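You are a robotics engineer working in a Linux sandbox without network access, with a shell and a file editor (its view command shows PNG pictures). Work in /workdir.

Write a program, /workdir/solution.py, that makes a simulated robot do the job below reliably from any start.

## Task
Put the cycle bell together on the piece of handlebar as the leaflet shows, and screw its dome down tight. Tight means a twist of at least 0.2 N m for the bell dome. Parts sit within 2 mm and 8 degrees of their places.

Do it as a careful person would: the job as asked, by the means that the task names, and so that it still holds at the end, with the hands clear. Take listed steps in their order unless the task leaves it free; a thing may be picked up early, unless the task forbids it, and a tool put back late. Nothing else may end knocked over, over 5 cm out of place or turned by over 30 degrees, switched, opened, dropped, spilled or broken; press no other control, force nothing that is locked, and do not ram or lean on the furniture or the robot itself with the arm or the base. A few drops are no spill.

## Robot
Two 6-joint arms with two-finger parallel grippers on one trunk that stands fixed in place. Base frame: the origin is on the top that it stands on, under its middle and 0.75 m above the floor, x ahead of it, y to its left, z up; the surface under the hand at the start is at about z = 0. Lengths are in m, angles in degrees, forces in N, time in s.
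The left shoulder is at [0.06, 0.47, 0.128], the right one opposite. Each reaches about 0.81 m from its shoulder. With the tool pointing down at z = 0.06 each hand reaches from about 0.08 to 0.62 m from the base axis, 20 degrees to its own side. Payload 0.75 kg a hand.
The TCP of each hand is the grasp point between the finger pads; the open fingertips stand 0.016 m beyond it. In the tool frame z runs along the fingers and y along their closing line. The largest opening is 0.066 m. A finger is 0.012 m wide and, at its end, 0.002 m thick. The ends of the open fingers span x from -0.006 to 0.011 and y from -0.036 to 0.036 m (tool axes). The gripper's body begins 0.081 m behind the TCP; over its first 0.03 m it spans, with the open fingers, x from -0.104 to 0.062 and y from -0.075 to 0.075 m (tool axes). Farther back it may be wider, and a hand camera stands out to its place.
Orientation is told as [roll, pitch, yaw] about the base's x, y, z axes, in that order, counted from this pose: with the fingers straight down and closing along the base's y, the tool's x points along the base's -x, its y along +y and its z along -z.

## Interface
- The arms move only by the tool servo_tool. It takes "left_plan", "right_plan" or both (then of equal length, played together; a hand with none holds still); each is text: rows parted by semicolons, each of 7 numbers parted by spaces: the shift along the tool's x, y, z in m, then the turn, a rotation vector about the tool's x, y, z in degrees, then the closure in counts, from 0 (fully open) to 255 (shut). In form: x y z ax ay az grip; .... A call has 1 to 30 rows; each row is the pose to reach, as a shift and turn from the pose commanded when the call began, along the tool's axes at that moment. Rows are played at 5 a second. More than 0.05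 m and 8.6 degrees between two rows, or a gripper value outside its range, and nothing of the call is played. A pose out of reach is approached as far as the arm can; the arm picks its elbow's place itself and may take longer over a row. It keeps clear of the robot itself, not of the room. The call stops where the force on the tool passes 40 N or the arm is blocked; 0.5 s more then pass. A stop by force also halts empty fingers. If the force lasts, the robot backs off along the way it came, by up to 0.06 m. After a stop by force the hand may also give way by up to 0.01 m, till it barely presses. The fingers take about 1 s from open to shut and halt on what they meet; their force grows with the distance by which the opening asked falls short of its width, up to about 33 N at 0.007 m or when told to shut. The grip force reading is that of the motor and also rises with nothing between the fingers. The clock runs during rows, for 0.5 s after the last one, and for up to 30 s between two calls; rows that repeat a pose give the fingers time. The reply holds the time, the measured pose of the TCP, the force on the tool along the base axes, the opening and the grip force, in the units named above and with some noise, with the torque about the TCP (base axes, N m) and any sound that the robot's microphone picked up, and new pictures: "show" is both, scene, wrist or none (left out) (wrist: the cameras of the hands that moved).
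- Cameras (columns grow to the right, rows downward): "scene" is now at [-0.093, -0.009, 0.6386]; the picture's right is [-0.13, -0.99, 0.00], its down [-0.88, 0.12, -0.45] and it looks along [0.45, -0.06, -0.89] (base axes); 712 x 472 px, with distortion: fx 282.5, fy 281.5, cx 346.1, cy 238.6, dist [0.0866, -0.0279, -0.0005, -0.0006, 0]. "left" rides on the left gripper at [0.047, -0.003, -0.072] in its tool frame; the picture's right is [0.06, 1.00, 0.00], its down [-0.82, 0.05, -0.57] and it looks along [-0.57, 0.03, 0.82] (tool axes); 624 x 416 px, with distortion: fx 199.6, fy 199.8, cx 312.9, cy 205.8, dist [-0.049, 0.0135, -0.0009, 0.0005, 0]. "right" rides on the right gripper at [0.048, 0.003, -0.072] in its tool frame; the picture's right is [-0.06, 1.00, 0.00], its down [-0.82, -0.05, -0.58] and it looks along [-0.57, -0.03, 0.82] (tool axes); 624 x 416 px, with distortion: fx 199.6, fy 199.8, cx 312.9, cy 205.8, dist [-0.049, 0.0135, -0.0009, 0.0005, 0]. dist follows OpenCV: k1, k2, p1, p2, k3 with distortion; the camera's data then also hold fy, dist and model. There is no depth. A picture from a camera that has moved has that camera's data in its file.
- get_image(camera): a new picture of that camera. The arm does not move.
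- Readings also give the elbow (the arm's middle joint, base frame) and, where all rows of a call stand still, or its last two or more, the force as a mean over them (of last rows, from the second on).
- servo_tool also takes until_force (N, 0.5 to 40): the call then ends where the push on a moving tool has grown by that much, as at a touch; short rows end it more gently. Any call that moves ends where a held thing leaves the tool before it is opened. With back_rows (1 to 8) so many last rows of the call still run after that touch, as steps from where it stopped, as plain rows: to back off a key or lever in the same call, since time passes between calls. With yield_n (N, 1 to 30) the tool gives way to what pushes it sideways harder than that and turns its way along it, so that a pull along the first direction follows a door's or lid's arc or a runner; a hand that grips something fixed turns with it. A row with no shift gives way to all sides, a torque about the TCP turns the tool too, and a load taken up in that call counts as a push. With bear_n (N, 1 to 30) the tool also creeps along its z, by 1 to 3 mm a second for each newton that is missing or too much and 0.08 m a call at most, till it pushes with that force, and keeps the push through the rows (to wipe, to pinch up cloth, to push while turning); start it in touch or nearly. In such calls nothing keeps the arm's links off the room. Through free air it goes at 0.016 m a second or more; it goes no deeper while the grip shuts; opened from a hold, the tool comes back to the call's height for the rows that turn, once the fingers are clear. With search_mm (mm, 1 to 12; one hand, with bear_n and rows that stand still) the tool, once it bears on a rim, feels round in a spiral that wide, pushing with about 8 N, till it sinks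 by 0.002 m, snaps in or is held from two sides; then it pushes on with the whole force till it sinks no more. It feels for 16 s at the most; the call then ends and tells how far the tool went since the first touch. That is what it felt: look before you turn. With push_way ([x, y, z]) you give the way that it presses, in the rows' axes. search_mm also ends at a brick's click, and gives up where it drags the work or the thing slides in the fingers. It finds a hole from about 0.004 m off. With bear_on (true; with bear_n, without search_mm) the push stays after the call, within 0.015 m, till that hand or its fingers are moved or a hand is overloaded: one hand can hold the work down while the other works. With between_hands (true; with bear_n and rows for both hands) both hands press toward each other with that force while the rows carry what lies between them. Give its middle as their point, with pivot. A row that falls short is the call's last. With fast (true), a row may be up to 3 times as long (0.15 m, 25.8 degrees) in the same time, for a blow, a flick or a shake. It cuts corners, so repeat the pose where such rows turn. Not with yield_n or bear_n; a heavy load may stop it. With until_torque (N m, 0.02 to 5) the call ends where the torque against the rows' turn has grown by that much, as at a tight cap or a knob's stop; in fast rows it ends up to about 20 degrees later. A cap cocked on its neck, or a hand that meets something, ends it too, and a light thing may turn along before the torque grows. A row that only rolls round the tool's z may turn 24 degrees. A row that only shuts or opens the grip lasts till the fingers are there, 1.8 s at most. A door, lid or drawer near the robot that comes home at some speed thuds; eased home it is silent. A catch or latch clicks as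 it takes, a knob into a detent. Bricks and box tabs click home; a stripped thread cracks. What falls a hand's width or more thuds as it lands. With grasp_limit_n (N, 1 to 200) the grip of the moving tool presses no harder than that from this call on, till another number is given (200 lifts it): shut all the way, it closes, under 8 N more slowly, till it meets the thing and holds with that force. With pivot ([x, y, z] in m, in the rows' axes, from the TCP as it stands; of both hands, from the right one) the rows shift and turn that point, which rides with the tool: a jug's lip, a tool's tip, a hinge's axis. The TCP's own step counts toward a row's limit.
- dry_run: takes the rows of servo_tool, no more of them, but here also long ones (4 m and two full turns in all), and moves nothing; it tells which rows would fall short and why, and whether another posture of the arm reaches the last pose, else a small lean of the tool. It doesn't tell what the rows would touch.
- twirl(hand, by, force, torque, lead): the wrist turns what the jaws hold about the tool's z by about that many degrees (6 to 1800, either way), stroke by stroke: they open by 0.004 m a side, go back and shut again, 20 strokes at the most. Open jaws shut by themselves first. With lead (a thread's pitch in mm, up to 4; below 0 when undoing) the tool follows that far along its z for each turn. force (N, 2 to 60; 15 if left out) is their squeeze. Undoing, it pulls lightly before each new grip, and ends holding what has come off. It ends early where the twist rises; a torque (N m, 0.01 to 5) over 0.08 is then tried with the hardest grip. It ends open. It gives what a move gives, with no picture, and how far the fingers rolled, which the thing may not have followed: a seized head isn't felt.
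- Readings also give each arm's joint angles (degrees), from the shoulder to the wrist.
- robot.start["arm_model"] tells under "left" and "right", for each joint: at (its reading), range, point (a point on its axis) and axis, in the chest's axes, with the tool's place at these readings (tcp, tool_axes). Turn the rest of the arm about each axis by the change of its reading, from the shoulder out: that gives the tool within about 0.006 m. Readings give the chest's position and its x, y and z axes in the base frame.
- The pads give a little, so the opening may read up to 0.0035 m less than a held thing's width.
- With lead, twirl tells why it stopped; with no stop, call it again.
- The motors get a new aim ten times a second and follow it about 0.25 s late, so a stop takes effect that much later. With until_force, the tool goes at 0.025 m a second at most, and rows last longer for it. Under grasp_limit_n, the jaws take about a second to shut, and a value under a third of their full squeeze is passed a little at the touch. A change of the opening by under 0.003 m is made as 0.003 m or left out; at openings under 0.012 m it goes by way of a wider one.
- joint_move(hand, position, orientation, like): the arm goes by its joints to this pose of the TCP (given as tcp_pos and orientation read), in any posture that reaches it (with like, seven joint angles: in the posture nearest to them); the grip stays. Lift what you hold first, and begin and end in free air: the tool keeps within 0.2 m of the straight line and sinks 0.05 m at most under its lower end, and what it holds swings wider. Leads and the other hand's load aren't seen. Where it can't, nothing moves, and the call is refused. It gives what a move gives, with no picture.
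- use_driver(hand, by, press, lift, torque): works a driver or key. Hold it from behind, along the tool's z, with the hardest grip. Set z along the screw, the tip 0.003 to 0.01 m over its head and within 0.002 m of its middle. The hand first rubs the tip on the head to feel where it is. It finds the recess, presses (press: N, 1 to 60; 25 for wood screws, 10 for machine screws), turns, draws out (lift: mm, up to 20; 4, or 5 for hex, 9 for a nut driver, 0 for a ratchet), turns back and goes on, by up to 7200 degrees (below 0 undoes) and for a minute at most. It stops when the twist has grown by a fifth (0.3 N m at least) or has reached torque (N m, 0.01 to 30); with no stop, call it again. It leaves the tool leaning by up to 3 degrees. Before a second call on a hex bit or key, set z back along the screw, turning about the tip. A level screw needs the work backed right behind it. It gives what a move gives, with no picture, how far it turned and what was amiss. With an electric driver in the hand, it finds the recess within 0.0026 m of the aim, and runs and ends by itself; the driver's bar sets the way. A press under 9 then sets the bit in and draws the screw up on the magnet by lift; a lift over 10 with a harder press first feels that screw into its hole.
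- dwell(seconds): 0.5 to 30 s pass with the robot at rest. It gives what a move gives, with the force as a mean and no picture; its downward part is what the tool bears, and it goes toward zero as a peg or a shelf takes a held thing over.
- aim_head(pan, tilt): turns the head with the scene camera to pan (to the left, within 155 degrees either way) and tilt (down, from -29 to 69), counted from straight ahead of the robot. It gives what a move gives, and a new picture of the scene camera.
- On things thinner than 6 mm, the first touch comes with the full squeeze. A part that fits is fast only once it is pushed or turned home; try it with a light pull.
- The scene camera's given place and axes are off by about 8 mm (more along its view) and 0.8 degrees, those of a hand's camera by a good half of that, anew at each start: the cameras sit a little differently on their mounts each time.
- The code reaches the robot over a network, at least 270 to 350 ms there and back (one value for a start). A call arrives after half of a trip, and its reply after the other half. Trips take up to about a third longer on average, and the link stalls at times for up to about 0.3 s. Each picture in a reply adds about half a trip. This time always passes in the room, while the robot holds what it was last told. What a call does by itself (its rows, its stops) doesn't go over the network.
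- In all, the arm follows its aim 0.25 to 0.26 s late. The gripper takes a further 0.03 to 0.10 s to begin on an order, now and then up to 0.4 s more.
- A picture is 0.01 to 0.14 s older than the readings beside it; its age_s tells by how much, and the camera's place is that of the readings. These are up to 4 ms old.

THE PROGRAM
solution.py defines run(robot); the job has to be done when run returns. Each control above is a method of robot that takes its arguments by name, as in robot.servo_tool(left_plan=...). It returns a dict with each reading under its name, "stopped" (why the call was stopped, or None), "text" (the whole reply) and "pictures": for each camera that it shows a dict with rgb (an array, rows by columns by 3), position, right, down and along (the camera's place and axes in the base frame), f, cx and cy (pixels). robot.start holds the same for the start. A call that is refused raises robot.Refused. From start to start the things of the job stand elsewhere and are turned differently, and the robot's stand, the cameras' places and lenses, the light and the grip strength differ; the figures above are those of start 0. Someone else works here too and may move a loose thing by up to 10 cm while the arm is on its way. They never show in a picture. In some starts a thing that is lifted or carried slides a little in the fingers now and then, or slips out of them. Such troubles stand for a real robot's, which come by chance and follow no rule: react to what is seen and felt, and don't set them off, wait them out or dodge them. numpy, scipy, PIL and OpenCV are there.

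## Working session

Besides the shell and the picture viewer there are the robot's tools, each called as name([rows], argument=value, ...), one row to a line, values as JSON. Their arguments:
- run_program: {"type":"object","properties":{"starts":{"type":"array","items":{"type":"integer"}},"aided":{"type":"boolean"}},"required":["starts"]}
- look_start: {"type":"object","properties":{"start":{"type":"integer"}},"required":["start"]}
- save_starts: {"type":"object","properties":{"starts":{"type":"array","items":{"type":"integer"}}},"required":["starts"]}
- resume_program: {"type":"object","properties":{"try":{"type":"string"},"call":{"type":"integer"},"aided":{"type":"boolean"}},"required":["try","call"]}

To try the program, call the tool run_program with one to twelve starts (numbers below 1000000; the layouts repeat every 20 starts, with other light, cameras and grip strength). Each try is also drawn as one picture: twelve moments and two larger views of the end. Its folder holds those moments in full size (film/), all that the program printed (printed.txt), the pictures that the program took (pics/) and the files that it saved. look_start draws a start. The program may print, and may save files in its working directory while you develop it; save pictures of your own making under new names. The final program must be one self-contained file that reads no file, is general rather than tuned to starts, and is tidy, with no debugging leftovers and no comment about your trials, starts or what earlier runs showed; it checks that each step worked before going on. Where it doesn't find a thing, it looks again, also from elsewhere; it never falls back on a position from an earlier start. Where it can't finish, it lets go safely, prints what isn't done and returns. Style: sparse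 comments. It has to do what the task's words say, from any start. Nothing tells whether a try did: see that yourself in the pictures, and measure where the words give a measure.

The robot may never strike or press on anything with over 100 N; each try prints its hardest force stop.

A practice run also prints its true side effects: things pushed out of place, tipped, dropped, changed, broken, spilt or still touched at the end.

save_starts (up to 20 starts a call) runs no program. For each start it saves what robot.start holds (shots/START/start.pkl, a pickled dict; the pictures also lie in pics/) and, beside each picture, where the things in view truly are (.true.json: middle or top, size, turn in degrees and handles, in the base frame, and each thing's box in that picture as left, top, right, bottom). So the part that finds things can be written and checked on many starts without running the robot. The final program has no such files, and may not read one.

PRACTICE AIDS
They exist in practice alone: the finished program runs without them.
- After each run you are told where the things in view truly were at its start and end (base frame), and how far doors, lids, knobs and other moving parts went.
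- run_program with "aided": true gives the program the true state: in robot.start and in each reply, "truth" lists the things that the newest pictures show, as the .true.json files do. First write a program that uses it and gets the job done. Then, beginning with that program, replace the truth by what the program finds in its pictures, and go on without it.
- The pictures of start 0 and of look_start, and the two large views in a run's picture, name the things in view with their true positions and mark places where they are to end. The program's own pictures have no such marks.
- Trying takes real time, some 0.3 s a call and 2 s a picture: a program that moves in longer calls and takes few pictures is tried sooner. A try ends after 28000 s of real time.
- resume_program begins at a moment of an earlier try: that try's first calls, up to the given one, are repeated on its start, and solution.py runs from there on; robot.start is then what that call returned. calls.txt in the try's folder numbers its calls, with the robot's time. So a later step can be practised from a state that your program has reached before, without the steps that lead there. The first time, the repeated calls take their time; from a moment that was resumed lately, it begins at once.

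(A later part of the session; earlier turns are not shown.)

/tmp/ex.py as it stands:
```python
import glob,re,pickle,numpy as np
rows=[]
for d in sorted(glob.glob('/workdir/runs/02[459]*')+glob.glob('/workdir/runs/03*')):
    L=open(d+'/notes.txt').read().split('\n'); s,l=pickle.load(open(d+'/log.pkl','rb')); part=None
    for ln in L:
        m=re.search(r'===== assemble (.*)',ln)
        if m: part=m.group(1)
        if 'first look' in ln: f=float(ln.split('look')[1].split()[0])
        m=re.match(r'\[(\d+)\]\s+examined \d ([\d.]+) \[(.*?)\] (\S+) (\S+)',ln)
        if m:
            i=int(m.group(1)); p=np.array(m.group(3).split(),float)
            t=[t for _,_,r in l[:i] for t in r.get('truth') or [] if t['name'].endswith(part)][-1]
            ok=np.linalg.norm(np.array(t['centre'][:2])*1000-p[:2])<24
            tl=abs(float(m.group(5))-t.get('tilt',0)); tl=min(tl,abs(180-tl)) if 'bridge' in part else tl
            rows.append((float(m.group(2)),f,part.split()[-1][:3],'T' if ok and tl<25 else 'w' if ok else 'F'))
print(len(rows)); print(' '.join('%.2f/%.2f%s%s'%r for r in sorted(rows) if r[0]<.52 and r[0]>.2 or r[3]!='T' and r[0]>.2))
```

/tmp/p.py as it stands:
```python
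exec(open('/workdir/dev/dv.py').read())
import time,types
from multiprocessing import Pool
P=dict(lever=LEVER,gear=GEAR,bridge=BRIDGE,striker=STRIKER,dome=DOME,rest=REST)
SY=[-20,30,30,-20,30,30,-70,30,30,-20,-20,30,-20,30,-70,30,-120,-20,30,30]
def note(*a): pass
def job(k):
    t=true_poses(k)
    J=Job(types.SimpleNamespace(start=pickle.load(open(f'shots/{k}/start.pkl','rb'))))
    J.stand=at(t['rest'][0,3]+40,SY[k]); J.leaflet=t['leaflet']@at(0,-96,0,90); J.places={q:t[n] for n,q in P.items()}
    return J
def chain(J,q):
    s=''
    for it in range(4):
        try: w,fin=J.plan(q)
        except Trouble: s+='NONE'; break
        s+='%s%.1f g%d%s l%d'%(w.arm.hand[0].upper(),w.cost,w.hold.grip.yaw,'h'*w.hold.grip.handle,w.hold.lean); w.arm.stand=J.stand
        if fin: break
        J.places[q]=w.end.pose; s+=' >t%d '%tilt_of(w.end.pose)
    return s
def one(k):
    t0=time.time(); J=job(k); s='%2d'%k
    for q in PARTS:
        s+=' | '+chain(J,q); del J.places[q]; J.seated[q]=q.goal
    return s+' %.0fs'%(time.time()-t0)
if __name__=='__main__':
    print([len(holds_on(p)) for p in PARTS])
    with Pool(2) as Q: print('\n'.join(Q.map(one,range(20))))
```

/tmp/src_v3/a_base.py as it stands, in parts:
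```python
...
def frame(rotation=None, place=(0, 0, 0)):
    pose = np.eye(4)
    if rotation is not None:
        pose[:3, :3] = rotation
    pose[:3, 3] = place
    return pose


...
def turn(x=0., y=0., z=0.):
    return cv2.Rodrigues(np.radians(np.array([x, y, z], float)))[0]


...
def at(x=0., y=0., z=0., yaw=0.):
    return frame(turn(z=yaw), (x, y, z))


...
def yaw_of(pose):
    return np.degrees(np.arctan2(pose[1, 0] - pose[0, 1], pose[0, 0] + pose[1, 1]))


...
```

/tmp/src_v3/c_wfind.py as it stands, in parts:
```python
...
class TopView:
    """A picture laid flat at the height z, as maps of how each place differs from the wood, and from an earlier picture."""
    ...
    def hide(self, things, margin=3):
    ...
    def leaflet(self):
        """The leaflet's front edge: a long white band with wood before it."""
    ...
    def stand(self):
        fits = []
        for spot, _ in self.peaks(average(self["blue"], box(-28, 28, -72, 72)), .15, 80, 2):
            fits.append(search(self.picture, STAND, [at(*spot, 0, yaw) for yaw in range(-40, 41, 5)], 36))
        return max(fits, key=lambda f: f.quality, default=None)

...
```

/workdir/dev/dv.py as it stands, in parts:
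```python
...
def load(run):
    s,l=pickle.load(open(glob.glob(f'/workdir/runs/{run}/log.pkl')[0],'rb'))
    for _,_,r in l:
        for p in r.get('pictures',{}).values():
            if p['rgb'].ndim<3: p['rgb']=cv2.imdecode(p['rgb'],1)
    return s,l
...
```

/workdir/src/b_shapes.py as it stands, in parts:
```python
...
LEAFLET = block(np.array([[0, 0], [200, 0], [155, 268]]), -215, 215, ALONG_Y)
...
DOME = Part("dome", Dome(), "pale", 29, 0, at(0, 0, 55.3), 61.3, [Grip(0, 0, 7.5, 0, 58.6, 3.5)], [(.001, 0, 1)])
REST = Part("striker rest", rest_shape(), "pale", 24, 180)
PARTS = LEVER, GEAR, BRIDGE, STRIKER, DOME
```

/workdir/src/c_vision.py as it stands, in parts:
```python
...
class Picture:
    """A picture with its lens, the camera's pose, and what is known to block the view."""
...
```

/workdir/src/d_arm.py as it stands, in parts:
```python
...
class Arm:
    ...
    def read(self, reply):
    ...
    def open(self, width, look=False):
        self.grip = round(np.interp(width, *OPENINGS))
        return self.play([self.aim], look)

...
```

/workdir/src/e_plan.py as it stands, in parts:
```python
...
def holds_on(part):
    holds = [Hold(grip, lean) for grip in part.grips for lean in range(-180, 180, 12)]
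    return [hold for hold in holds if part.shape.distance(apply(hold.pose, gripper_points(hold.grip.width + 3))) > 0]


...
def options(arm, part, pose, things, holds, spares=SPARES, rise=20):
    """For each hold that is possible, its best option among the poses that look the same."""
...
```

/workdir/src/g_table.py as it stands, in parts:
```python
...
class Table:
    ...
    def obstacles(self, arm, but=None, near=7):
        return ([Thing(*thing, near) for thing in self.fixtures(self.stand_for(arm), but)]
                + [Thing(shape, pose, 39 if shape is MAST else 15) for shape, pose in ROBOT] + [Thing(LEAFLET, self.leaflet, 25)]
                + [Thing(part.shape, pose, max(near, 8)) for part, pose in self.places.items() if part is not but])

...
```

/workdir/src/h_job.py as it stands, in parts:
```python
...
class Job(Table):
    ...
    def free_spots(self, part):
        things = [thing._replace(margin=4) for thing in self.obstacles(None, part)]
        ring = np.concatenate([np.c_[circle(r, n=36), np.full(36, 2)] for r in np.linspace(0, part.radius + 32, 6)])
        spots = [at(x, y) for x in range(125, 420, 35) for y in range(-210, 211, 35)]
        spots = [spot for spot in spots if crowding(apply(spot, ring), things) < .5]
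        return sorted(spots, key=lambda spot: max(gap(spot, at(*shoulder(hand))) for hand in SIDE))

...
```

```bash
cd /workdir && sed -i 's/^rows=\[\]/rows=[]; f=0/' /tmp/ex.py && python3 /tmp/ex.py; cat > /tmp/lf.py <<'E'
exec(open('/tmp/p.py').read().split("def one")[0])
s,l=load('030_start322')
sc=[(i+1,r) for i,(_,_,r) in enumerate(l) if 'scene' in r.get('pictures',{})]
v=TopView(Picture(sc[0][1]['pictures']['scene'])); v.hide([(LEAFLET,v.leaflet())],7); st=v.stand().pose; print('stand',st[:2,3])
for i,r in (sc[0],sc[-1]):
    p=TopView(Picture(r['pictures']['scene'])).leaflet(); print(i,p[:2,3],yaw_of(p))
print(job(2).leaflet[:2,3])
E
python3 /tmp/lf.py; grep "  stand \[" runs/030_start322/notes.txt | cut -c1-60
```

```text
234
0.25/0.00wheF 0.25/0.59briF 0.29/0.00wheF 0.29/0.35briF 0.29/0.35strF 0.30/0.58levT 0.30/0.59domw 0.30/0.66levT 0.31/0.00domw 0.33/0.32domw 0.34/0.48strT 0.34/0.88briF 0.35/0.00domw 0.35/0.47strT 0.37/0.50strT 0.37/0.50strT 0.38/0.52strT 0.38/0.52strT 0.39/0.00domF 0.39/0.54strT 0.39/0.81domw 0.39/0.86domw 0.40/0.63domw 0.41/0.00briT 0.41/0.00briT 0.41/0.00wheF 0.42/0.35strT 0.43/0.00briT 0.43/0.40strT 0.44/0.00briT 0.44/0.00briT 0.44/0.00briT 0.44/0.00wheF 0.45/0.00strT 0.45/0.00wheF 0.45/0.00wheF 0.45/0.68levT 0.46/0.00briT 0.46/0.00wheF 0.46/0.40strT 0.48/0.52strT 0.48/0.72levT 0.50/0.52strT 0.51/0.54levT 0.53/0.67domw 0.62/0.00domF
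stand [325.65  20.02]
3 [434.  58.] 0.0
270 [434.  58.] 0.0
[435.01  70.68]
[13]   stand [331.66  19.42] -2.16 offsets [ 0.    0.64 -0.8
[46]   stand [331.66  19.42] 2.38 offsets [ 0.    0.13 -0.2 
```

```bash
cd /workdir && cat dev/replay.py | head -30; grep -A12 "DROP dome" runs/030_start322/notes.txt | cut -c1-150
```

```text
import pickle,glob,cv2,numpy as np,types
class Done(BaseException): pass
def replay(run,upto=None,patch=None,src=None,quiet=True):
    """Runs a try's program on its logged replies; returns its namespace with JOB."""
    d=glob.glob(f'/workdir/runs/{run}')[0]
    start,log=pickle.load(open(d+'/log.pkl','rb'))
    code=open(src or d+'/solution.py').read().split('\n# DEV')[0]
    ns={'note':(lambda *a:None) if quiet else (lambda *a:print('[%d]'%R.n,*a)),'print':lambda *a:None}
    class R:
        n=0
        class Refused(Exception): pass
        def __getattr__(s,name):
            def f(**k):
                if R.n>=min(len(log),upto or 1e9): raise Done()
                o=log[R.n]; R.n+=1
                if o[0]!=name: print('differs at',R.n); raise Done()
                r=o[2]
                return {**r,'pictures':{c:{**p,'rgb':cv2.imdecode(p['rgb'],1)} for c,p in r.get('pictures',{}).items()}}
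            return f
    R.start=start
    exec(compile(code,d+'/solution.py','exec'),ns); ns['R']=R; ns['LOG']=log
    if patch: patch(ns)
    ns['JOB']=ns['Job'](R())
    try: ns['JOB'].work()
    except Done: pass
    return ns
[167] DROP dome [354.68 -36.94 108.82] stand [331.66  19.42]
[169] TROUBLE the right hand was stopped on its way
[172] ===== assemble dome
[175]   sees dome 0.45 [410.11 -70.55   0.  ] 0.31 0.00 moved inf
[175]   sees striker rest 0.93 [ 294.95 -189.27   -0.01] 90.04 0.00 moved 6.31
[178]   sees dome 0.75 [419.3  -39.12  28.95] -21.91 179.94 moved 32.74
[178]   sees striker rest 0.46 [ 280.97 -189.69   -0.09] 88.11 0.01 moved 13.99
[178]   first look 0.80 [419.41 -38.83  28.37] -0.99 179.82 -0.63
[181]   examined 2 0.98 [415.96 -38.9   30.26] 139.35 168.84 0.51
[181] TROUBLE no hand can take the dome where it lies
[183] ===== assemble dome
[186]   sees dome 0.63 [426.86 -38.41  -0.02] 0.20 0.00 moved 10.91
[186]   sees striker rest 0.93 [ 294.97 -189.26   -0.01] 89.80 0.00 moved 14.01
```

```bash
cd /workdir && cat > /tmp/dd.py <<'E'
exec(open('/tmp/p.py').read().split("def one")[0])
for lx in (434,438,440):
  J=job(2); J.places={REST:at(281,-189.7,0,88)}; J.seated={p:p.goal for p in PARTS[:4]}; J.stand=at(331.66,19.42); J.leaflet=at(lx,57)
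  for a in (139,40):
    J.places[DOME]=at(416,-39,30.3,a)@frame(turn(x=169))
    print(lx,a,[{h.lean:round(float(o.cost),1) for h,o in options(arm,DOME,J.places[DOME],J.obstacles(arm,DOME),holds_on(DOME)).items()} for arm in J.arms][1],len(J.free_spots(DOME)),chain(J,DOME))
E
python3 /tmp/dd.py | cut -c1-220
```

```text
434 139 {-180: 2.0, -168: 2.3, -156: 6.0, 156: 3.1, 168: 2.2} 60 NONE
434 40 {-180: 1.9, -168: 2.4, -156: 12.2, 144: 15.8, 156: 8.0, 168: 2.4} 60 NONE
438 139 {-180: 1.4, -168: 1.7, -156: 5.2, 156: 2.3, 168: 1.6} 61 NONE
438 40 {-180: 1.3, -168: 1.8, -156: 10.3, -144: 10.9, 120: 13.5, 144: 10.7, 156: 6.1, 168: 1.8} 61 NONE
440 139 {-180: 1.2, -168: 1.5, -156: 4.9, -144: 12.3, 144: 12.3, 156: 2.0, 168: 1.5} 61 NONE
440 40 {-180: 1.2, -168: 1.7, -156: 9.5, -144: 9.6, 120: 12.1, 144: 9.4, 156: 5.3, 168: 1.7} 61 NONE
```

```bash
cd /workdir; wc -l src/*.py; cat src/e_plan.py
```

```text
  109 src/a_base.py
  297 src/b_shapes.py
  140 src/c_vision.py
  179 src/c_wfind.py
  195 src/d_arm.py
  185 src/e_plan.py
   49 src/f_load.py
  208 src/g_table.py
  423 src/h_job.py
 1785 total
# ---------------------------------------------------------------- planning

NO_WAY = 100.
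# How much wider than a part the fingers are opened to take it, and to let it go.
SPARES, SPARE_TO_LET_GO = (14, 8), 5

Thing = namedtuple("Thing", "shape pose margin")
# A hold on a part at a pose: what it costs, the tool's pose and the opening.
Option = namedtuple("Option", "cost pose tool opening")
Way = namedtuple("Way", "cost arm hold start end")
NOWHERE = Way(NO_WAY, None, None, None, None)


class Hold:
    """The tool's pose on a part, leaning about the line on which the fingers close."""

    def __init__(self, grip, lean):
        self.grip, self.lean = grip, lean
        self.pose = at(*grip[:4]) @ frame(turn(x=grip.roll) @ turn(y=lean)) @ at(z=-grip.bite) @ DOWN @ frame(None, -TIP)
        sight = unit(apply(self.pose, nominal_mount("left")[:3, 3]) - grip[:3])
        # To line a part up over its pin the camera has to look down on it.
        self.blindness = max(0, np.degrees(np.arccos(sight[2])) - 42) / 4
        self.mounts = abs(lean) <= 36 and not grip.handle
        self.failures = 0


@lru_cache(None)
def holds_on(part):
    holds = [Hold(grip, lean) for grip in part.grips for lean in range(-180, 180, 12)]
    return [hold for hold in holds if part.shape.distance(apply(hold.pose, gripper_points(hold.grip.width + 3))) > 0]


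def crowding(points, things):
    """A cost for how near the points come to things."""
    cost = 0.
    for shape, pose, margin in things:
        floor = np.clip(0, margin - 25, margin - 2)
        distance = shape.distance(apply(inv(pose), points))
        cost += NO_WAY if distance < floor else 10 * (max(0, margin - distance) / (margin - floor)) ** 2
    return cost


def room_for(arm, q):
    """How far the joints are from their limits, or the wrist from the mast."""
    x, y, z = backed(arm.pose(q), HAND)[:3, 3]
    return min(slack(q), np.hypot(x + .3 * z, y) / 2 - 50)


def strain(arm, *poses):
    room = min(room_for(arm, arm.solve(pose)) for pose in poses)
    return NO_WAY if room < 2 else max(0, 10 - room) / 8


def clearance(tool, points):
    """How far points in the tool's frame may sink toward the table, which the gripper's body is not to touch."""
    return (apply(tool, points)[:, 2] - (points[:, 2] < -60) * (3 if tool[2, 2] < -.5 else 8)).min()


def option(arm, hold, pose, things, spares, rise, falls=False):
    """What it takes to hold a part at a pose; the tool is raised where it would meet the table, and far if the part may fall."""
    most_lean, most_lift = (85, 45) if falls else (56, 4)
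    tool = pose @ hold.pose
    lean, slant = np.degrees([np.arccos(np.clip(-tool[2, 2], -1, 1)), np.arcsin(min(1, abs(tool[2, 1])))])
    cost = NO_WAY if lean > most_lean or slant > 30 else strain(arm, tool, raised(tool, rise))
    best = Option(NO_WAY, pose, tool, 0)
    for k, spare in enumerate(spares if cost < NO_WAY else ()):
        opening = min(hold.grip.width + spare, WIDE)
        local = gripper_points(round(opening), round(hold.grip.width - 1))
        lift = max(0, .3 - clearance(tool, local))
        crowded = crowding(apply(raised(tool, lift), local), things) if lift < most_lift else NO_WAY
        total = cost + crowded + k + lift / 2 + lean / 24 + (slant / 15) ** 2 + abs(arm.solve(tool)[5]) / 500
        best = min(best, Option(total, pose, raised(tool, lift), opening), key=lambda o: o.cost)
        if crowded < 1:
            break
    return best


def options(arm, part, pose, things, holds, spares=SPARES, rise=20):
    """For each hold that is possible, its best option among the poses that look the same."""
    found = {}
    for hold in holds:
        best = min((option(arm, hold, pose @ twin, things, spares, rise) for twin in part.twins), key=lambda o: o.cost)
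        if best.cost < NO_WAY:
            found[hold] = best._replace(cost=best.cost + hold.grip.cost + hold.failures)
    return found


def best_way(arm, starts, ends):
    ways = [Way(starts[hold].cost + ends[hold].cost, arm, hold, starts[hold], ends[hold]) for hold in starts if hold in ends]
    return cheapest(ways)


def cheapest(ways):
    return min(ways, key=lambda way: way.cost, default=NOWHERE)


def shortlist(found, part, pose, count=8):
    """The cheapest of the holds in found that come from above when the part is at pose."""
    upright = [hold for hold in found if any(abs(tipping(pose @ twin @ hold.pose)) < 7 for twin in part.twins)]
    return sorted(upright, key=lambda hold: found[hold].cost + hold.grip.cost)[:count]


def turns_to_stand(pose):
    """How many times a part has to be set down before it is upright."""
    return int(tilt_of(pose) > 20) + int(tilt_of(pose) > 125)


def tipping(tool, part=None):
    """How far a tool has to turn about its closing line not to lean too far over the table; inf if a part would not settle from there.
    The dome settles from a steep tilt, so a nearly level hand can let it fall upright."""
    most_lean, most_tipped = (82, 55) if part is DOME else (44, 25)
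    lean = np.degrees(np.arctan2(tool[2, 0], -tool[2, 2]))
    tip = np.clip(lean, -most_lean, 36) - lean
    return tip if abs(tool[2, 1]) < .3 and abs(tip) < most_tipped else np.inf


def laying_down(arm, part, pose, things, starts):
    """Options to lay a part down with the likeliest of the holds in starts; let go a little tipped, it settles by itself."""
    ways, found = [], {}
    for hold, twin in product(starts, part.twins):
        tool = pose @ twin @ hold.pose
        tip = tipping(tool, part)
        if tip < np.inf:
            ways.append((abs(tip) / 3 + hold.grip.cost + hold.failures, hold, tool @ frame(turn(y=tip)) @ inv(hold.pose)))
    likeliest = list(dict.fromkeys(hold for _, hold, _ in sorted(ways, key=lambda way: way[0] + starts[way[1]].cost)))[:8]
    for extra, hold, tipped in ways:
        if hold in likeliest:
            end = option(arm, hold, raised(tipped, -part.lowest(tipped)), things, SPARES, 20, part is DOME)
            if end.cost < NO_WAY and (hold not in found or end.cost + extra < found[hold].cost):
                found[hold] = end._replace(cost=end.cost + extra)
    return found


@lru_cache(None)
def righting_holds(part, turns):
    """The holds in which a part can be laid down so that it needs fewer turns, with a guess at their cost."""
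    poses = [rest @ twin for rest in part.rests if turns_to_stand(rest) < turns for twin in part.twins]
    tips = {hold: min(abs(tipping(pose @ hold.pose, part)) for pose in poses) for hold in holds_on(part)}
    return {hold: Option(15 * turns + tip / 3, None, None, 0) for hold, tip in tips.items() if tip < np.inf}


def route(arm, target, points, things):
    """Joint angles on a way to the target that keeps the points (in the tool's frame) clear of things."""
    def risk(path, near, floor):
        worst = 0.
        for q in path:
            swept = apply(arm.pose(q), points)
            worst = max(worst, crowding(swept, near) + max(0, floor - swept[:, 2].min()) + NO_WAY * (room_for(arm, q) < -3))
        return worst

    def way_up(end, height):
        lowest = apply(end, points)[:, 2].min()
        # On the way up a thing may be as near as it is at the start.
        near = [thing._replace(margin=min(thing.margin, thing.shape.distance(apply(inv(thing.pose) @ end, points)) - 1)) for thing in things]
        rise, ways = max(0, height - lowest), []
        for k, pose in enumerate((raised(end, rise), backed(end, rise / max(.5, -end[2, 2])))):
            for pull in (0, 50, 120):
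                high = arm.within_reach(pose, pull)
                cost = risk(arm.line(end, high, 8), near, min(lowest - 1, 10)) + risk([arm.solve(high)], wide, 0) / 2
                ways.append((cost + pull / 100 + k / 10, high))
                if cost < .1 and len(ways) == 1:
                    return ways[0]
        return min(ways, key=lambda way: way[0])

    wide = [thing._replace(margin=min(thing.margin + 14, 39)) for thing in things]
    best = np.inf, None
    for height in (20, 45, 70, 100, 125, 160):
        if height / 200 > best[0]:
            break
        (up, a), (down, b) = way_up(arm.tool, height), way_up(target, height)
        qa, qb = arm.solve(a), arm.solve(b)
        straight = np.linspace(qa, qb, int(max(abs(qb - qa).max() / 7, gap(a, b) / 20)) + 2)
        # The way across may bow toward the shoulder.
        for pull in (0, 60, 120):
            cost = height / 200 + up + down + pull / 60
            if cost < best[0]:
                bow = pull * np.sin(np.linspace(0, np.pi, len(straight)))
                across = [arm.solve(arm.within_reach(arm.pose(q), by)) if by > 1 else q for q, by in zip(straight, bow)]
                path = arm.line(arm.tool, a, 15) + across + [qb] + arm.line(b, target, 12)
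                best = min(best, (cost + risk(across, wide, 15), path), key=lambda b: b[0])
    if best[0] >= NO_WAY:
        raise Trouble("the %s hand has no clear way" % arm.hand)
    return best[1]
```

```bash
cd /workdir; cat src/h_job.py; cat /tmp/dd.py
```

```text
# ---------------------------------------------------------------- the job

RELAY_COST = 4
HOVER = POST_TOP + 12
# A part let go this far above its place slides home by itself.
SLIDE = 2.5
# The dome's thread takes about three turns.
THREAD, STROKE = 1080, 150
TIGHT, ENOUGH = .2, .5


class Job(Table):
    def __init__(self, robot):
        super().__init__(robot)
        self.load = self.lost_at = None
        self.turned, self.twist = 0., 0.
        # Whether the bell has been checked since anything last came near it.
        self.checked = True

    # ------------------------------------------------------------ choosing how

    def free_spots(self, part):
        things = [thing._replace(margin=4) for thing in self.obstacles(None, part)]
        ring = np.concatenate([np.c_[circle(r, n=36), np.full(36, 2)] for r in np.linspace(0, part.radius + 32, 6)])
        spots = [at(x, y) for x in range(125, 420, 35) for y in range(-210, 211, 35)]
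        spots = [spot for spot in spots if crowding(apply(spot, ring), things) < .5]
        return sorted(spots, key=lambda spot: max(gap(spot, at(*shoulder(hand))) for hand in SIDE))

    def plan(self, part):
        """The best way to bring a part to its place, or else to lay it down so that it is nearer to that. Tells which."""
        place, holds, starts, ends = self.places[part], holds_on(part), [], []
        for arm in self.arms:
            starts.append(options(arm, part, place, self.obstacles(arm, part), holds))
            found = options(arm, part, self.stand_for(arm) @ raised(part.goal, SLIDE), self.obstacles(arm, part, 4),
                            [hold for hold in holds if hold.mounts], [SPARE_TO_LET_GO], HOVER - part.goal[2, 3])
            ends.append({hold: end._replace(cost=end.cost + hold.blindness) for hold, end in found.items()})
        direct = cheapest([way._replace(cost=way.cost + (arm.stand is None))
                           for arm, way in zip(self.arms, map(best_way, self.arms, starts, ends))])
        # What fell onto the bell is taken off first, so that the parts under it can be checked.
        best = direct if self.checked or place[2, 3] < 35 else NOWHERE
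        things = self.obstacles(None, part, 12)
        for rest in sorted(part.rests, key=turns_to_stand):
            turns = turns_to_stand(rest)
            goals = [righting_holds(part, turns)] * 2 if turns else ends
            goals = [{hold: found[hold] for hold in shortlist(found, part, rest)} for found in goals]
            floor = RELAY_COST + sum(min([o.cost for found in ways for o in found.values()], default=NO_WAY) for ways in (starts, goals))
            for k, spot in enumerate(self.free_spots(part)[:24:2]):
                for pose in part.headings(rest, 30):
                    if best.cost < floor + 1 + k:
                        break
                    there = cheapest([best_way(arm, found, laying_down(arm, part, spot @ pose, things, found))
                                      for arm, found in zip(self.arms, starts)])
                    if there.cost + 15 * turns < best.cost:
                        onward = cheapest([best_way(arm, options(arm, part, spot @ pose, things, found), found)
                                           for arm, found in zip(self.arms, goals)])
                        best = cheapest([best, there._replace(cost=there.cost + RELAY_COST + onward.cost)])
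        if best.cost >= NO_WAY:
            self.fallen.add(part)
            raise Trouble("no hand can take the %s where it lies" % part.name)
        note(" plan", best.arm.hand, "final" if best is direct else "RELAY to tilt %d" % tilt_of(best.end.pose), best.cost, tuple(best.hold.grip), "lean", best.hold.lean, "open", best.start.opening, "costs", best.start.cost, best.end.cost, best.end.pose[:2, 3])
        return best, best is direct

    def choose(self, part):
        """Plans, and plans again after the chosen hand has had a close look."""
        if part in self.fallen:
            self.examine(part)
            return self.plan(part)
        inspected = None
        for _ in range(5):
            way, final = self.plan(part)
            if way.arm is inspected:
                break
            arm, before = way.arm, self.places[part]
            self.take_turn(arm)
            expected = self.places[part]
            tool = at(*(expected - before)[:2, 3]) @ way.start.tool
            arm.open(min(WIDE, way.start.opening + 10))
            self.travel(arm, arm.within_reach(backed(tool, 85 / abs(tool[2, 2]))))
            if not self.note_places(arm.picture(), arm, part):
                del self.places[part]
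                self.fallen.add(part)
                raise Trouble("the %s is not where it was seen" % part.name)
            inspected = arm if gap(self.places[part], expected) < 30 else None
        return way, final

    # ------------------------------------------------------------ picking and laying down

    def close_in(self, arm, tool, within=1.2):
        for k in range(8):
            done = arm.move(tool, .6 if k else 1.5)
            miss = (arm.tool - tool)[:3, 3]
            note("  at", miss, arm.reply[arm.hand + "_wrist_force"])
            if np.hypot(*miss[:2]) < within + .15 * k and -2.5 < miss[2] < 1 + .15 * k + 2 * arm.bears:
                return
            if not done or arm.push > 20 or k and (np.hypot(*miss[:2]) > 5 or arm.bears and miss[2] > 5):
                break
        raise Trouble("the %s hand does not get to its place" % arm.hand)

    def pick(self, part, way):
        self.take_turn(way.arm)
        arm, pose, hold = way.arm, way.start.pose, inv(way.start.pose) @ way.start.tool
        planned = apply(inv(hold), way.hold.grip[:3]) - TIP
        arm.open(way.start.opening)
        self.travel(arm, arm.within_reach(backed(pose @ hold, 32)))
        pose = self.refit(arm, part, pose, 12)
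        arm.move(backed(pose @ hold, 10), 5, look=True)
        pose = self.refit(arm, part, pose, 6)
        for _ in range(3):
            self.close_in(arm, pose @ hold)
            arm.relax()
            load = Load(arm, part, way.hold, pose)
            self.fallen.add(part)
            arm.shut(look=True)
            load.look(first=True)
            miss = load.contact - planned
            note("  width", arm.width, arm.reply[arm.hand + "_finger_force"], "miss", miss)
            if load.quality > .25 and abs(miss[0]) < 3 and miss[2] < 2.5:
                break
            arm.open(way.start.opening, look=True)
            pose = self.refit(arm, part, load.pose, 6)
        else:
            raise Trouble("the %s gives no good grip" % part.name)
        self.load = load
        del self.places[part]
        arm.move(raised(arm.tool, 20) if pose[2, 3] > 35 else backed(arm.tool, 20), 4, look=True)
        load.look()
        return load

    def let_go(self, arm, upward):
        self.load = None
        arm.relax()
        arm.open(min(WIDE, arm.width + 1 + SPARE_TO_LET_GO))
        near, far = [raised(arm.tool, by) if upward else backed(arm.tool, by) for by in (12, 30)]
        arm.follow(arm.line(arm.tool, near, 1.5) + arm.line(near, arm.within_reach(far), 8))

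    def put_down(self, load, pose, look=True):
        arm, part = load.arm, load.part

        def over(tool, height):
            return raised(tool, height - clearance(tool, load.points()))

        self.travel(arm, over(load.tool_for(pose), 14), load, look)
        if look:
            load.look()
        arm.move(over(load.tool_for(pose), 8), 2)
        for _ in range(4):
            if clearance(arm.tool, load.points()) > .8 and not arm.bears:
                arm.move(over(arm.tool, -.5), 1.2, touch=True)
        note("  down", clearance(arm.tool, load.points()), part.lowest(load.pose), tilt_of(load.pose), arm.reply[arm.hand + "_wrist_force"])
        if not load.is_held:
            raise Trouble("the %s slipped out" % part.name)
        self.places[part] = at(*(load.pose - pose)[:2, 3]) @ pose
        if look and tilt_of(pose) < 1 and part.lowest(load.pose) < 2.5:
            self.fallen.discard(part)
        self.let_go(arm, False)

    def set_aside(self, load):
        """Lays a part down on a free spot, as it is held."""
        arm, part = load.arm, load.part
        if gap(load.pose, arm.stand) < 45:
            arm.move(arm.within_reach(raised(arm.tool, max(0, HOVER - part.lowest(load.pose)))), 3, touch=True)
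        things, hold = self.obstacles(arm, part, 12), Hold(load.hold.grip, 0)
        hold.pose, tipped = inv(load.held), frame(load.pose[:3, :3])
        spots = sorted(self.free_spots(part), key=lambda spot: gap(spot, load.pose))[:12]
        for rest, falls in [(rest, False) for rest in part.rests] + [(raised(tipped, -part.lowest(tipped)), True)]:
            for spot in spots:
                poses = product(part.headings(rest, 30), part.twins)
                best = min((option(arm, hold, spot @ pose @ twin, things, SPARES, 20, falls) for pose, twin in poses), key=lambda o: o.cost)
                if best.cost < (NO_WAY if falls else 7):
                    return self.put_down(load, best.pose, look=False)
        raise Trouble("there is no room for the %s" % part.name)

    # ------------------------------------------------------------ mounting

    def offset(self, load, goal):
        """Looks; gives the goal in the base frame and the held part's shift and turn from it."""
        load.look(free=(load.pose - goal)[2, 3] > max(load.part.entry - 7, 3))
        stand = self.sight(load.arm, load)
        seen = inv(stand) @ load.pose
        note("  offset", (seen - goal)[:3, 3], untwist(inv(goal) @ seen)[3:], "over entry", (seen - goal)[2, 3] - load.part.entry, load.arm.reply[load.arm.hand + "_wrist_force"])
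        return stand @ goal, (seen - goal)[:3, 3], np.linalg.norm(untwist(inv(goal) @ seen)[3:])

    def line_up(self, load, goal):
        """Brings a part to just over its pin; gives the goal in the base frame and the part's height over it."""
        arm, part = load.arm, load.part
        for k in range(9):
            target, shift, askew = self.offset(load, goal)
            tool, aside, over = load.tool_for(raised(target, SLIDE)), np.hypot(*shift[:2]), shift[2] - part.entry
            crowded = crowding(apply(tool, gripper_points(round(arm.width))), self.obstacles(arm, part, 1))
            if load.quality < .2 or strain(arm, tool) + crowded >= NO_WAY or tilt_of(tool @ DOWN) > 50:
                raise Trouble("the %s sits badly in the fingers" % part.name)
            if aside < .4 + .06 * k and .5 < over < 7 and askew < 2.5 or aside < 2 and over < -3:
                break
            height = over if over > 10 and (aside > 4 or askew > 5) else np.clip(over - 1, 2.5, 7)
            arm.move(load.tool_for(raised(target, part.entry + height)), .5 if abs(over - height) < 3 else 2, look=True)
        return target, shift[2]

    def insert(self, load, goal):
        """Lowers a part onto its pin; if it comes to rest on the pin's top, tries again a little along the line of sight."""
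        arm, entry = load.arm, load.part.entry
        self.travel(arm, arm.within_reach(load.tool_for(raised(arm.stand @ goal, HOVER - goal[2, 3]))), load)
        sight = unit((inv(arm.stand) @ arm.tool)[:2, 0])
        for nudge in (0, 0, 1, -1):
            target, height = self.line_up(load, at(*sight * nudge) @ goal)
            for _ in range(5):
                inside = height < entry - 2.5
                arm.move(load.tool_for(raised(target, -1 if inside else max(entry - 6, -1))), 1.5 if inside else .6, look=True, touch=True)
                target, (_, _, height), _ = self.offset(load, goal)
                if height < 1.2 or arm.push > 12 and inside or arm.bears and (height > entry - 2.5 or inside and height < 4.5):
                    break
            if height < max(entry - 7, min(4.5, entry - 2.5)):
                return
            note("  NOT IN")
            arm.move(raised(arm.tool, entry + 5 - height), 1.5, look=True, touch=True)
        raise Trouble("the %s does not go onto its pin" % load.part.name)

    def mount(self, part):
        near, self.lost_at = self.lost_at, None
        self.checked = self.checked and near is None or not self.seated
        self.seek(part, near)
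        for _ in range(6):
            way, final = self.choose(part)
            if final and not self.checked:
                self.verify()
                way, final = self.choose(part)
            way.hold.failures += 1
            load = self.pick(part, way)
            if final:
                self.checked = False
                goal = min([part.goal @ twin for twin in part.twins], key=lambda g: abs(wrap(yaw_of(g) - yaw_of(way.end.pose))))
                self.insert(load, goal)
                self.let_go(load.arm, True)
                self.seated[part] = goal
                self.fallen.discard(part)
                return
            self.put_down(load, way.end.pose)
            way.hold.failures -= 1
        raise Trouble("the %s could not be brought into a good grip" % part.name)

    # ------------------------------------------------------------ checking and straightening

    def review(self, arm, part, yaw):
        """Looks at the bell with the hand turned to yaw; gives the poses on the stand of the part and the lever, where seen."""
        point = apply(arm.stand, (-8, 0, 60))
        spins = wrap(yaw - arm.heading(point) + np.array([0, 25, -25]))
        arm.open(WIDE)
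        picture = self.look_at(arm, point, (50, 65, 85), spins, False)
        stand, seen = self.sight(arm), {}
        for other in {part, LEVER} if picture else ():
            goal, axes = stand @ self.seated[other], level_axes(other.shape, stand @ self.seated[other])
            axes[:2, 3] = goal[:2, 3]
            sigma = (.7, .7, 2, 2, 4 if part is LEVER else 2, 12) if other is part else (.3, .3, .5, .5, .5, 12)
            yaws = range(-30, 31, 10) if other is LEVER else range(-75, 91, 15) if other is STRIKER else [0]
            starts = [raised(goal, z) @ at(yaw=turned) for z in ((0, 4) if other is part else (0,)) for turned in yaws]
            others = self.fixtures(stand, other)[1:]
            fit = max([picture.fit(other.shape, start, sigma, (4, 3, 2, 2), others, axes=axes) for start in starts], key=evidence)
            note("  RESULT", other.name, (fit.pose - goal)[:3, 3], untwist(inv(goal) @ fit.pose)[3:], fit.quality, fit.seen)
            if fit.quality > .3 and fit.seen > 15:
                seen[other] = inv(stand) @ fit.pose
        return seen

    def straighten(self, part, seen):
        """Turns a part on its pin, from where it is seen to its place."""
        goal, ways = self.seated[part], []
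        askew = wrap(yaw_of(seen) - yaw_of(goal), part.period)
        for arm in self.arms:
            things, pose = self.obstacles(arm, part, 5), self.stand_for(arm) @ goal @ at(yaw=askew)
            holds = [hold for hold in holds_on(part) if abs(hold.lean) <= 36 and hold.grip.handle == (part is LEVER)]
            for hold, start in options(arm, part, pose, things, holds).items():
                end = option(arm, hold, start.pose @ at(yaw=-askew), things, SPARES[1:], 20)
                ways.append(Way(start.cost + end.cost + (arm.stand is None), arm, hold, start, end))
        cost, arm, hold, start, _ = cheapest(ways)
        note(" STRAIGHTEN", part.name, askew, cost, hold and (hold.grip, hold.lean))
        if cost >= NO_WAY:
            raise Trouble("the %s cannot be reached to be turned" % part.name)
        place = inv(self.stand_for(arm)) @ start.pose
        self.take_turn(arm)
        arm.open(start.opening)
        self.travel(arm, arm.within_reach(backed(arm.stand @ place @ hold.pose, 25)))
        arc = [place @ at(yaw=-yaw) @ hold.pose for yaw in np.linspace(0, askew, int(abs(askew) / 3) + 3)]
        stand = self.sight(arm)
        self.close_in(arm, stand @ arc[0])
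        arm.shut(8)
        arm.follow([arm.solve(stand @ tool) for tool in arc], touch=True)
        # The open hand finds its place more exactly; closing there centres the part.
        arm.open(hold.grip.width + SPARES[1], look=True)
        self.close_in(arm, self.sight(arm) @ arc[-1], .5)
        arm.shut(8)
        self.let_go(arm, False)

    def verify(self):
        """Sees that the part last put on is down on its pin and that all stands straight."""
        part, down = PARTS[len(self.seated) - 1], False
        # The lever lies tipped on its pin till the bridge is on, and the height of the flat bridge is hard to see.
        high, tipped = (4.5, 9) if part in (LEVER, BRIDGE) else (2.5, 6)
        for yaw, allowed in ((0, 4.5), (70, 5), (-70, 5.5), (0, 6), (180, 6.5), (0, 7)):
            arm = min(self.arms, key=lambda a: gap(a.tool, self.stand) + 1000 * (a.stand is None))
            seen = self.review(arm, part, yaw)
            down = down or part in seen and seen[part][2, 3] < part.goal[2, 3] + high and tilt_of(seen[part]) < tipped
            if not down and yaw == -70 and self.turned == 0:
                del self.seated[part]
                self.fallen.add(part)
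                self.lost_at = self.stand[:3, 3]
                raise Trouble("the %s is not seated" % part.name)
            askew = [p for p in (LEVER, STRIKER) if p in seen and abs(wrap(yaw_of(seen[p]) - yaw_of(p.goal), p.period)) > allowed]
            if down and askew:
                self.straighten(askew[0], seen[askew[0]])
            elif down and part in seen and LEVER in seen:
                self.checked = True
                return
        raise Trouble("the parts are not seen to sit straight")

    # ------------------------------------------------------------ screwing

    def over_dome(self, arm, stand, height):
        """The tool's pose at the start of a stroke, with its fingertips at a height on the dome as it was put on."""
        pose = stand @ raised(DOME.goal, height + TIP[2]) @ DOWN
        return pose @ at(yaw=-STROKE - arm.solve(pose)[5])

    def tighten(self, arm):
        """Turns on in small steps with the hardest grip, till it is enough or the pads slip; gives the greatest twist felt."""
        arm.shut()
        twists = [min(arm.torque, 0.)]
        while len(twists) < 24 and max(twists) - .15 < twists[-1] < ENOUGH and arm.aim[5] < JOINT_HIGH[5]:
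            arm.roll(arm.aim[5] + 1.2, .6)
            twists.append(arm.torque)
        note("   tighten", np.array(twists))
        return max(twists)

    def screw(self):
        arm = max(self.arms, key=lambda a: slack(a.solve(self.over_dome(a, self.stand, 25))))
        self.take_turn(arm)
        arm.open(WIDE)
        self.travel(arm, arm.within_reach(self.over_dome(arm, arm.stand, 34)))
        drag = .1
        for _ in range(8):
            depth = 6 - min(self.turned, THREAD) / 450
            arm.move(self.over_dome(arm, self.sight(arm), depth + 14), 4, look=True)
            self.close_in(arm, self.over_dome(arm, self.sight(arm), depth))
            arm.relax()
            arm.shut(18)
            if abs(arm.width - 58) > 3:
                raise Trouble("the dome is not in the fingers")
            arm.relax(press=4 if self.turned < 400 else 1)
            start = arm.joints[5]
            free = arm.roll(STROKE, 10, until_torque=.2)
            self.turned += arm.joints[5] - start
            note("  stroke", self.turned, arm.width, arm.reply[arm.hand + "_finger_force"], "tip", apply(inv(arm.stand) @ arm.tool, [0, 0, 15.7]), arm.torque)
            if free and self.turned < THREAD + 100:
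                drag = np.clip(arm.torque, .05, .15)
            elif self.turned > THREAD / 2:
                self.twist = self.tighten(arm) - drag
            else:
                # Stiff this early, the dome sits askew on its thread: it is turned back to start again.
                start = arm.joints[5]
                arm.roll(-STROKE, 10, until_torque=.4)
                self.turned = max(0, self.turned + arm.joints[5] - start)
            if self.twist < TIGHT:
                arm.relax()
            arm.open(WIDE)
            arm.move(arm.within_reach(raised(arm.tool, 20)), 4)
            if self.twist > TIGHT + .1:
                return
            arm.roll(-STROKE, 20)
        raise Trouble("the dome does not come tight")

    # ------------------------------------------------------------ the whole

    def recover(self):
        """Frees the hands after a step that did not work."""
        load = self.load
        if load is not None:
            load.arm.relax()
            if load.is_held:
                self.set_aside(load)
            else:
                self.load, self.lost_at = None, load.pose[:3, 3]
        for arm in self.arms:
            if arm.tool[2, 3] < 130 and (load is None or arm.grip == 255):
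                arm.relax()
                if arm.grip == 255 and load is None:
                    arm.open(min(WIDE, arm.width + 8))
                arm.move(arm.within_reach(backed(arm.tool, 30)), 4, touch=True)

    def persist(self, step, *what, tries=10):
        """Repeats a step until it works; tells whether it did."""
        for k in range(tries):
            try:
                if k:
                    self.recover()
                note("=====", step.__name__, *[p.name for p in what])
                step(*what)
                return True
            except Exception as trouble:
                note("TROUBLE", trouble if isinstance(trouble, Trouble) else "CRASH " + _tb.format_exc())
                print("Trouble: %s." % trouble)
        return False

    def assemble(self, part):
        while part not in self.seated:
            self.mount(PARTS[len(self.seated)])
        self.verify()

    def retire(self):
        if self.load is not None:
            self.let_go(self.load.arm, True)
        for arm in self.arms:
            self.park(arm)

    def work(self):
        undone = ["put on the " + part.name for part in PARTS] + ["screw the dome tight", "see that all sits straight"]
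        steps = [(self.assemble, part) for part in PARTS] + [(self.screw,), (self.verify,)]
        if self.persist(self.find_stand, tries=2):
            while steps and self.persist(*steps.pop(0)):
                undone.pop(0)
        if undone:
            self.persist(self.recover, tries=2)
        self.persist(self.retire, tries=3)
        print("Not done: %s." % "; ".join(undone) if undone else "The bell is together; its dome took a twist of %.2f N m." % self.twist)


def run(robot):
    Job(robot).work()
exec(open('/tmp/p.py').read().split("def one")[0])
for lx in (434,438,440):
  J=job(2); J.places={REST:at(281,-189.7,0,88)}; J.seated={p:p.goal for p in PARTS[:4]}; J.stand=at(331.66,19.42); J.leaflet=at(lx,57)
  for a in (139,40):
    J.places[DOME]=at(416,-39,30.3,a)@frame(turn(x=169))
    print(lx,a,[{h.lean:round(float(o.cost),1) for h,o in options(arm,DOME,J.places[DOME],J.obstacles(arm,DOME),holds_on(DOME)).items()} for arm in J.arms][1],len(J.free_spots(DOME)),chain(J,DOME))
```

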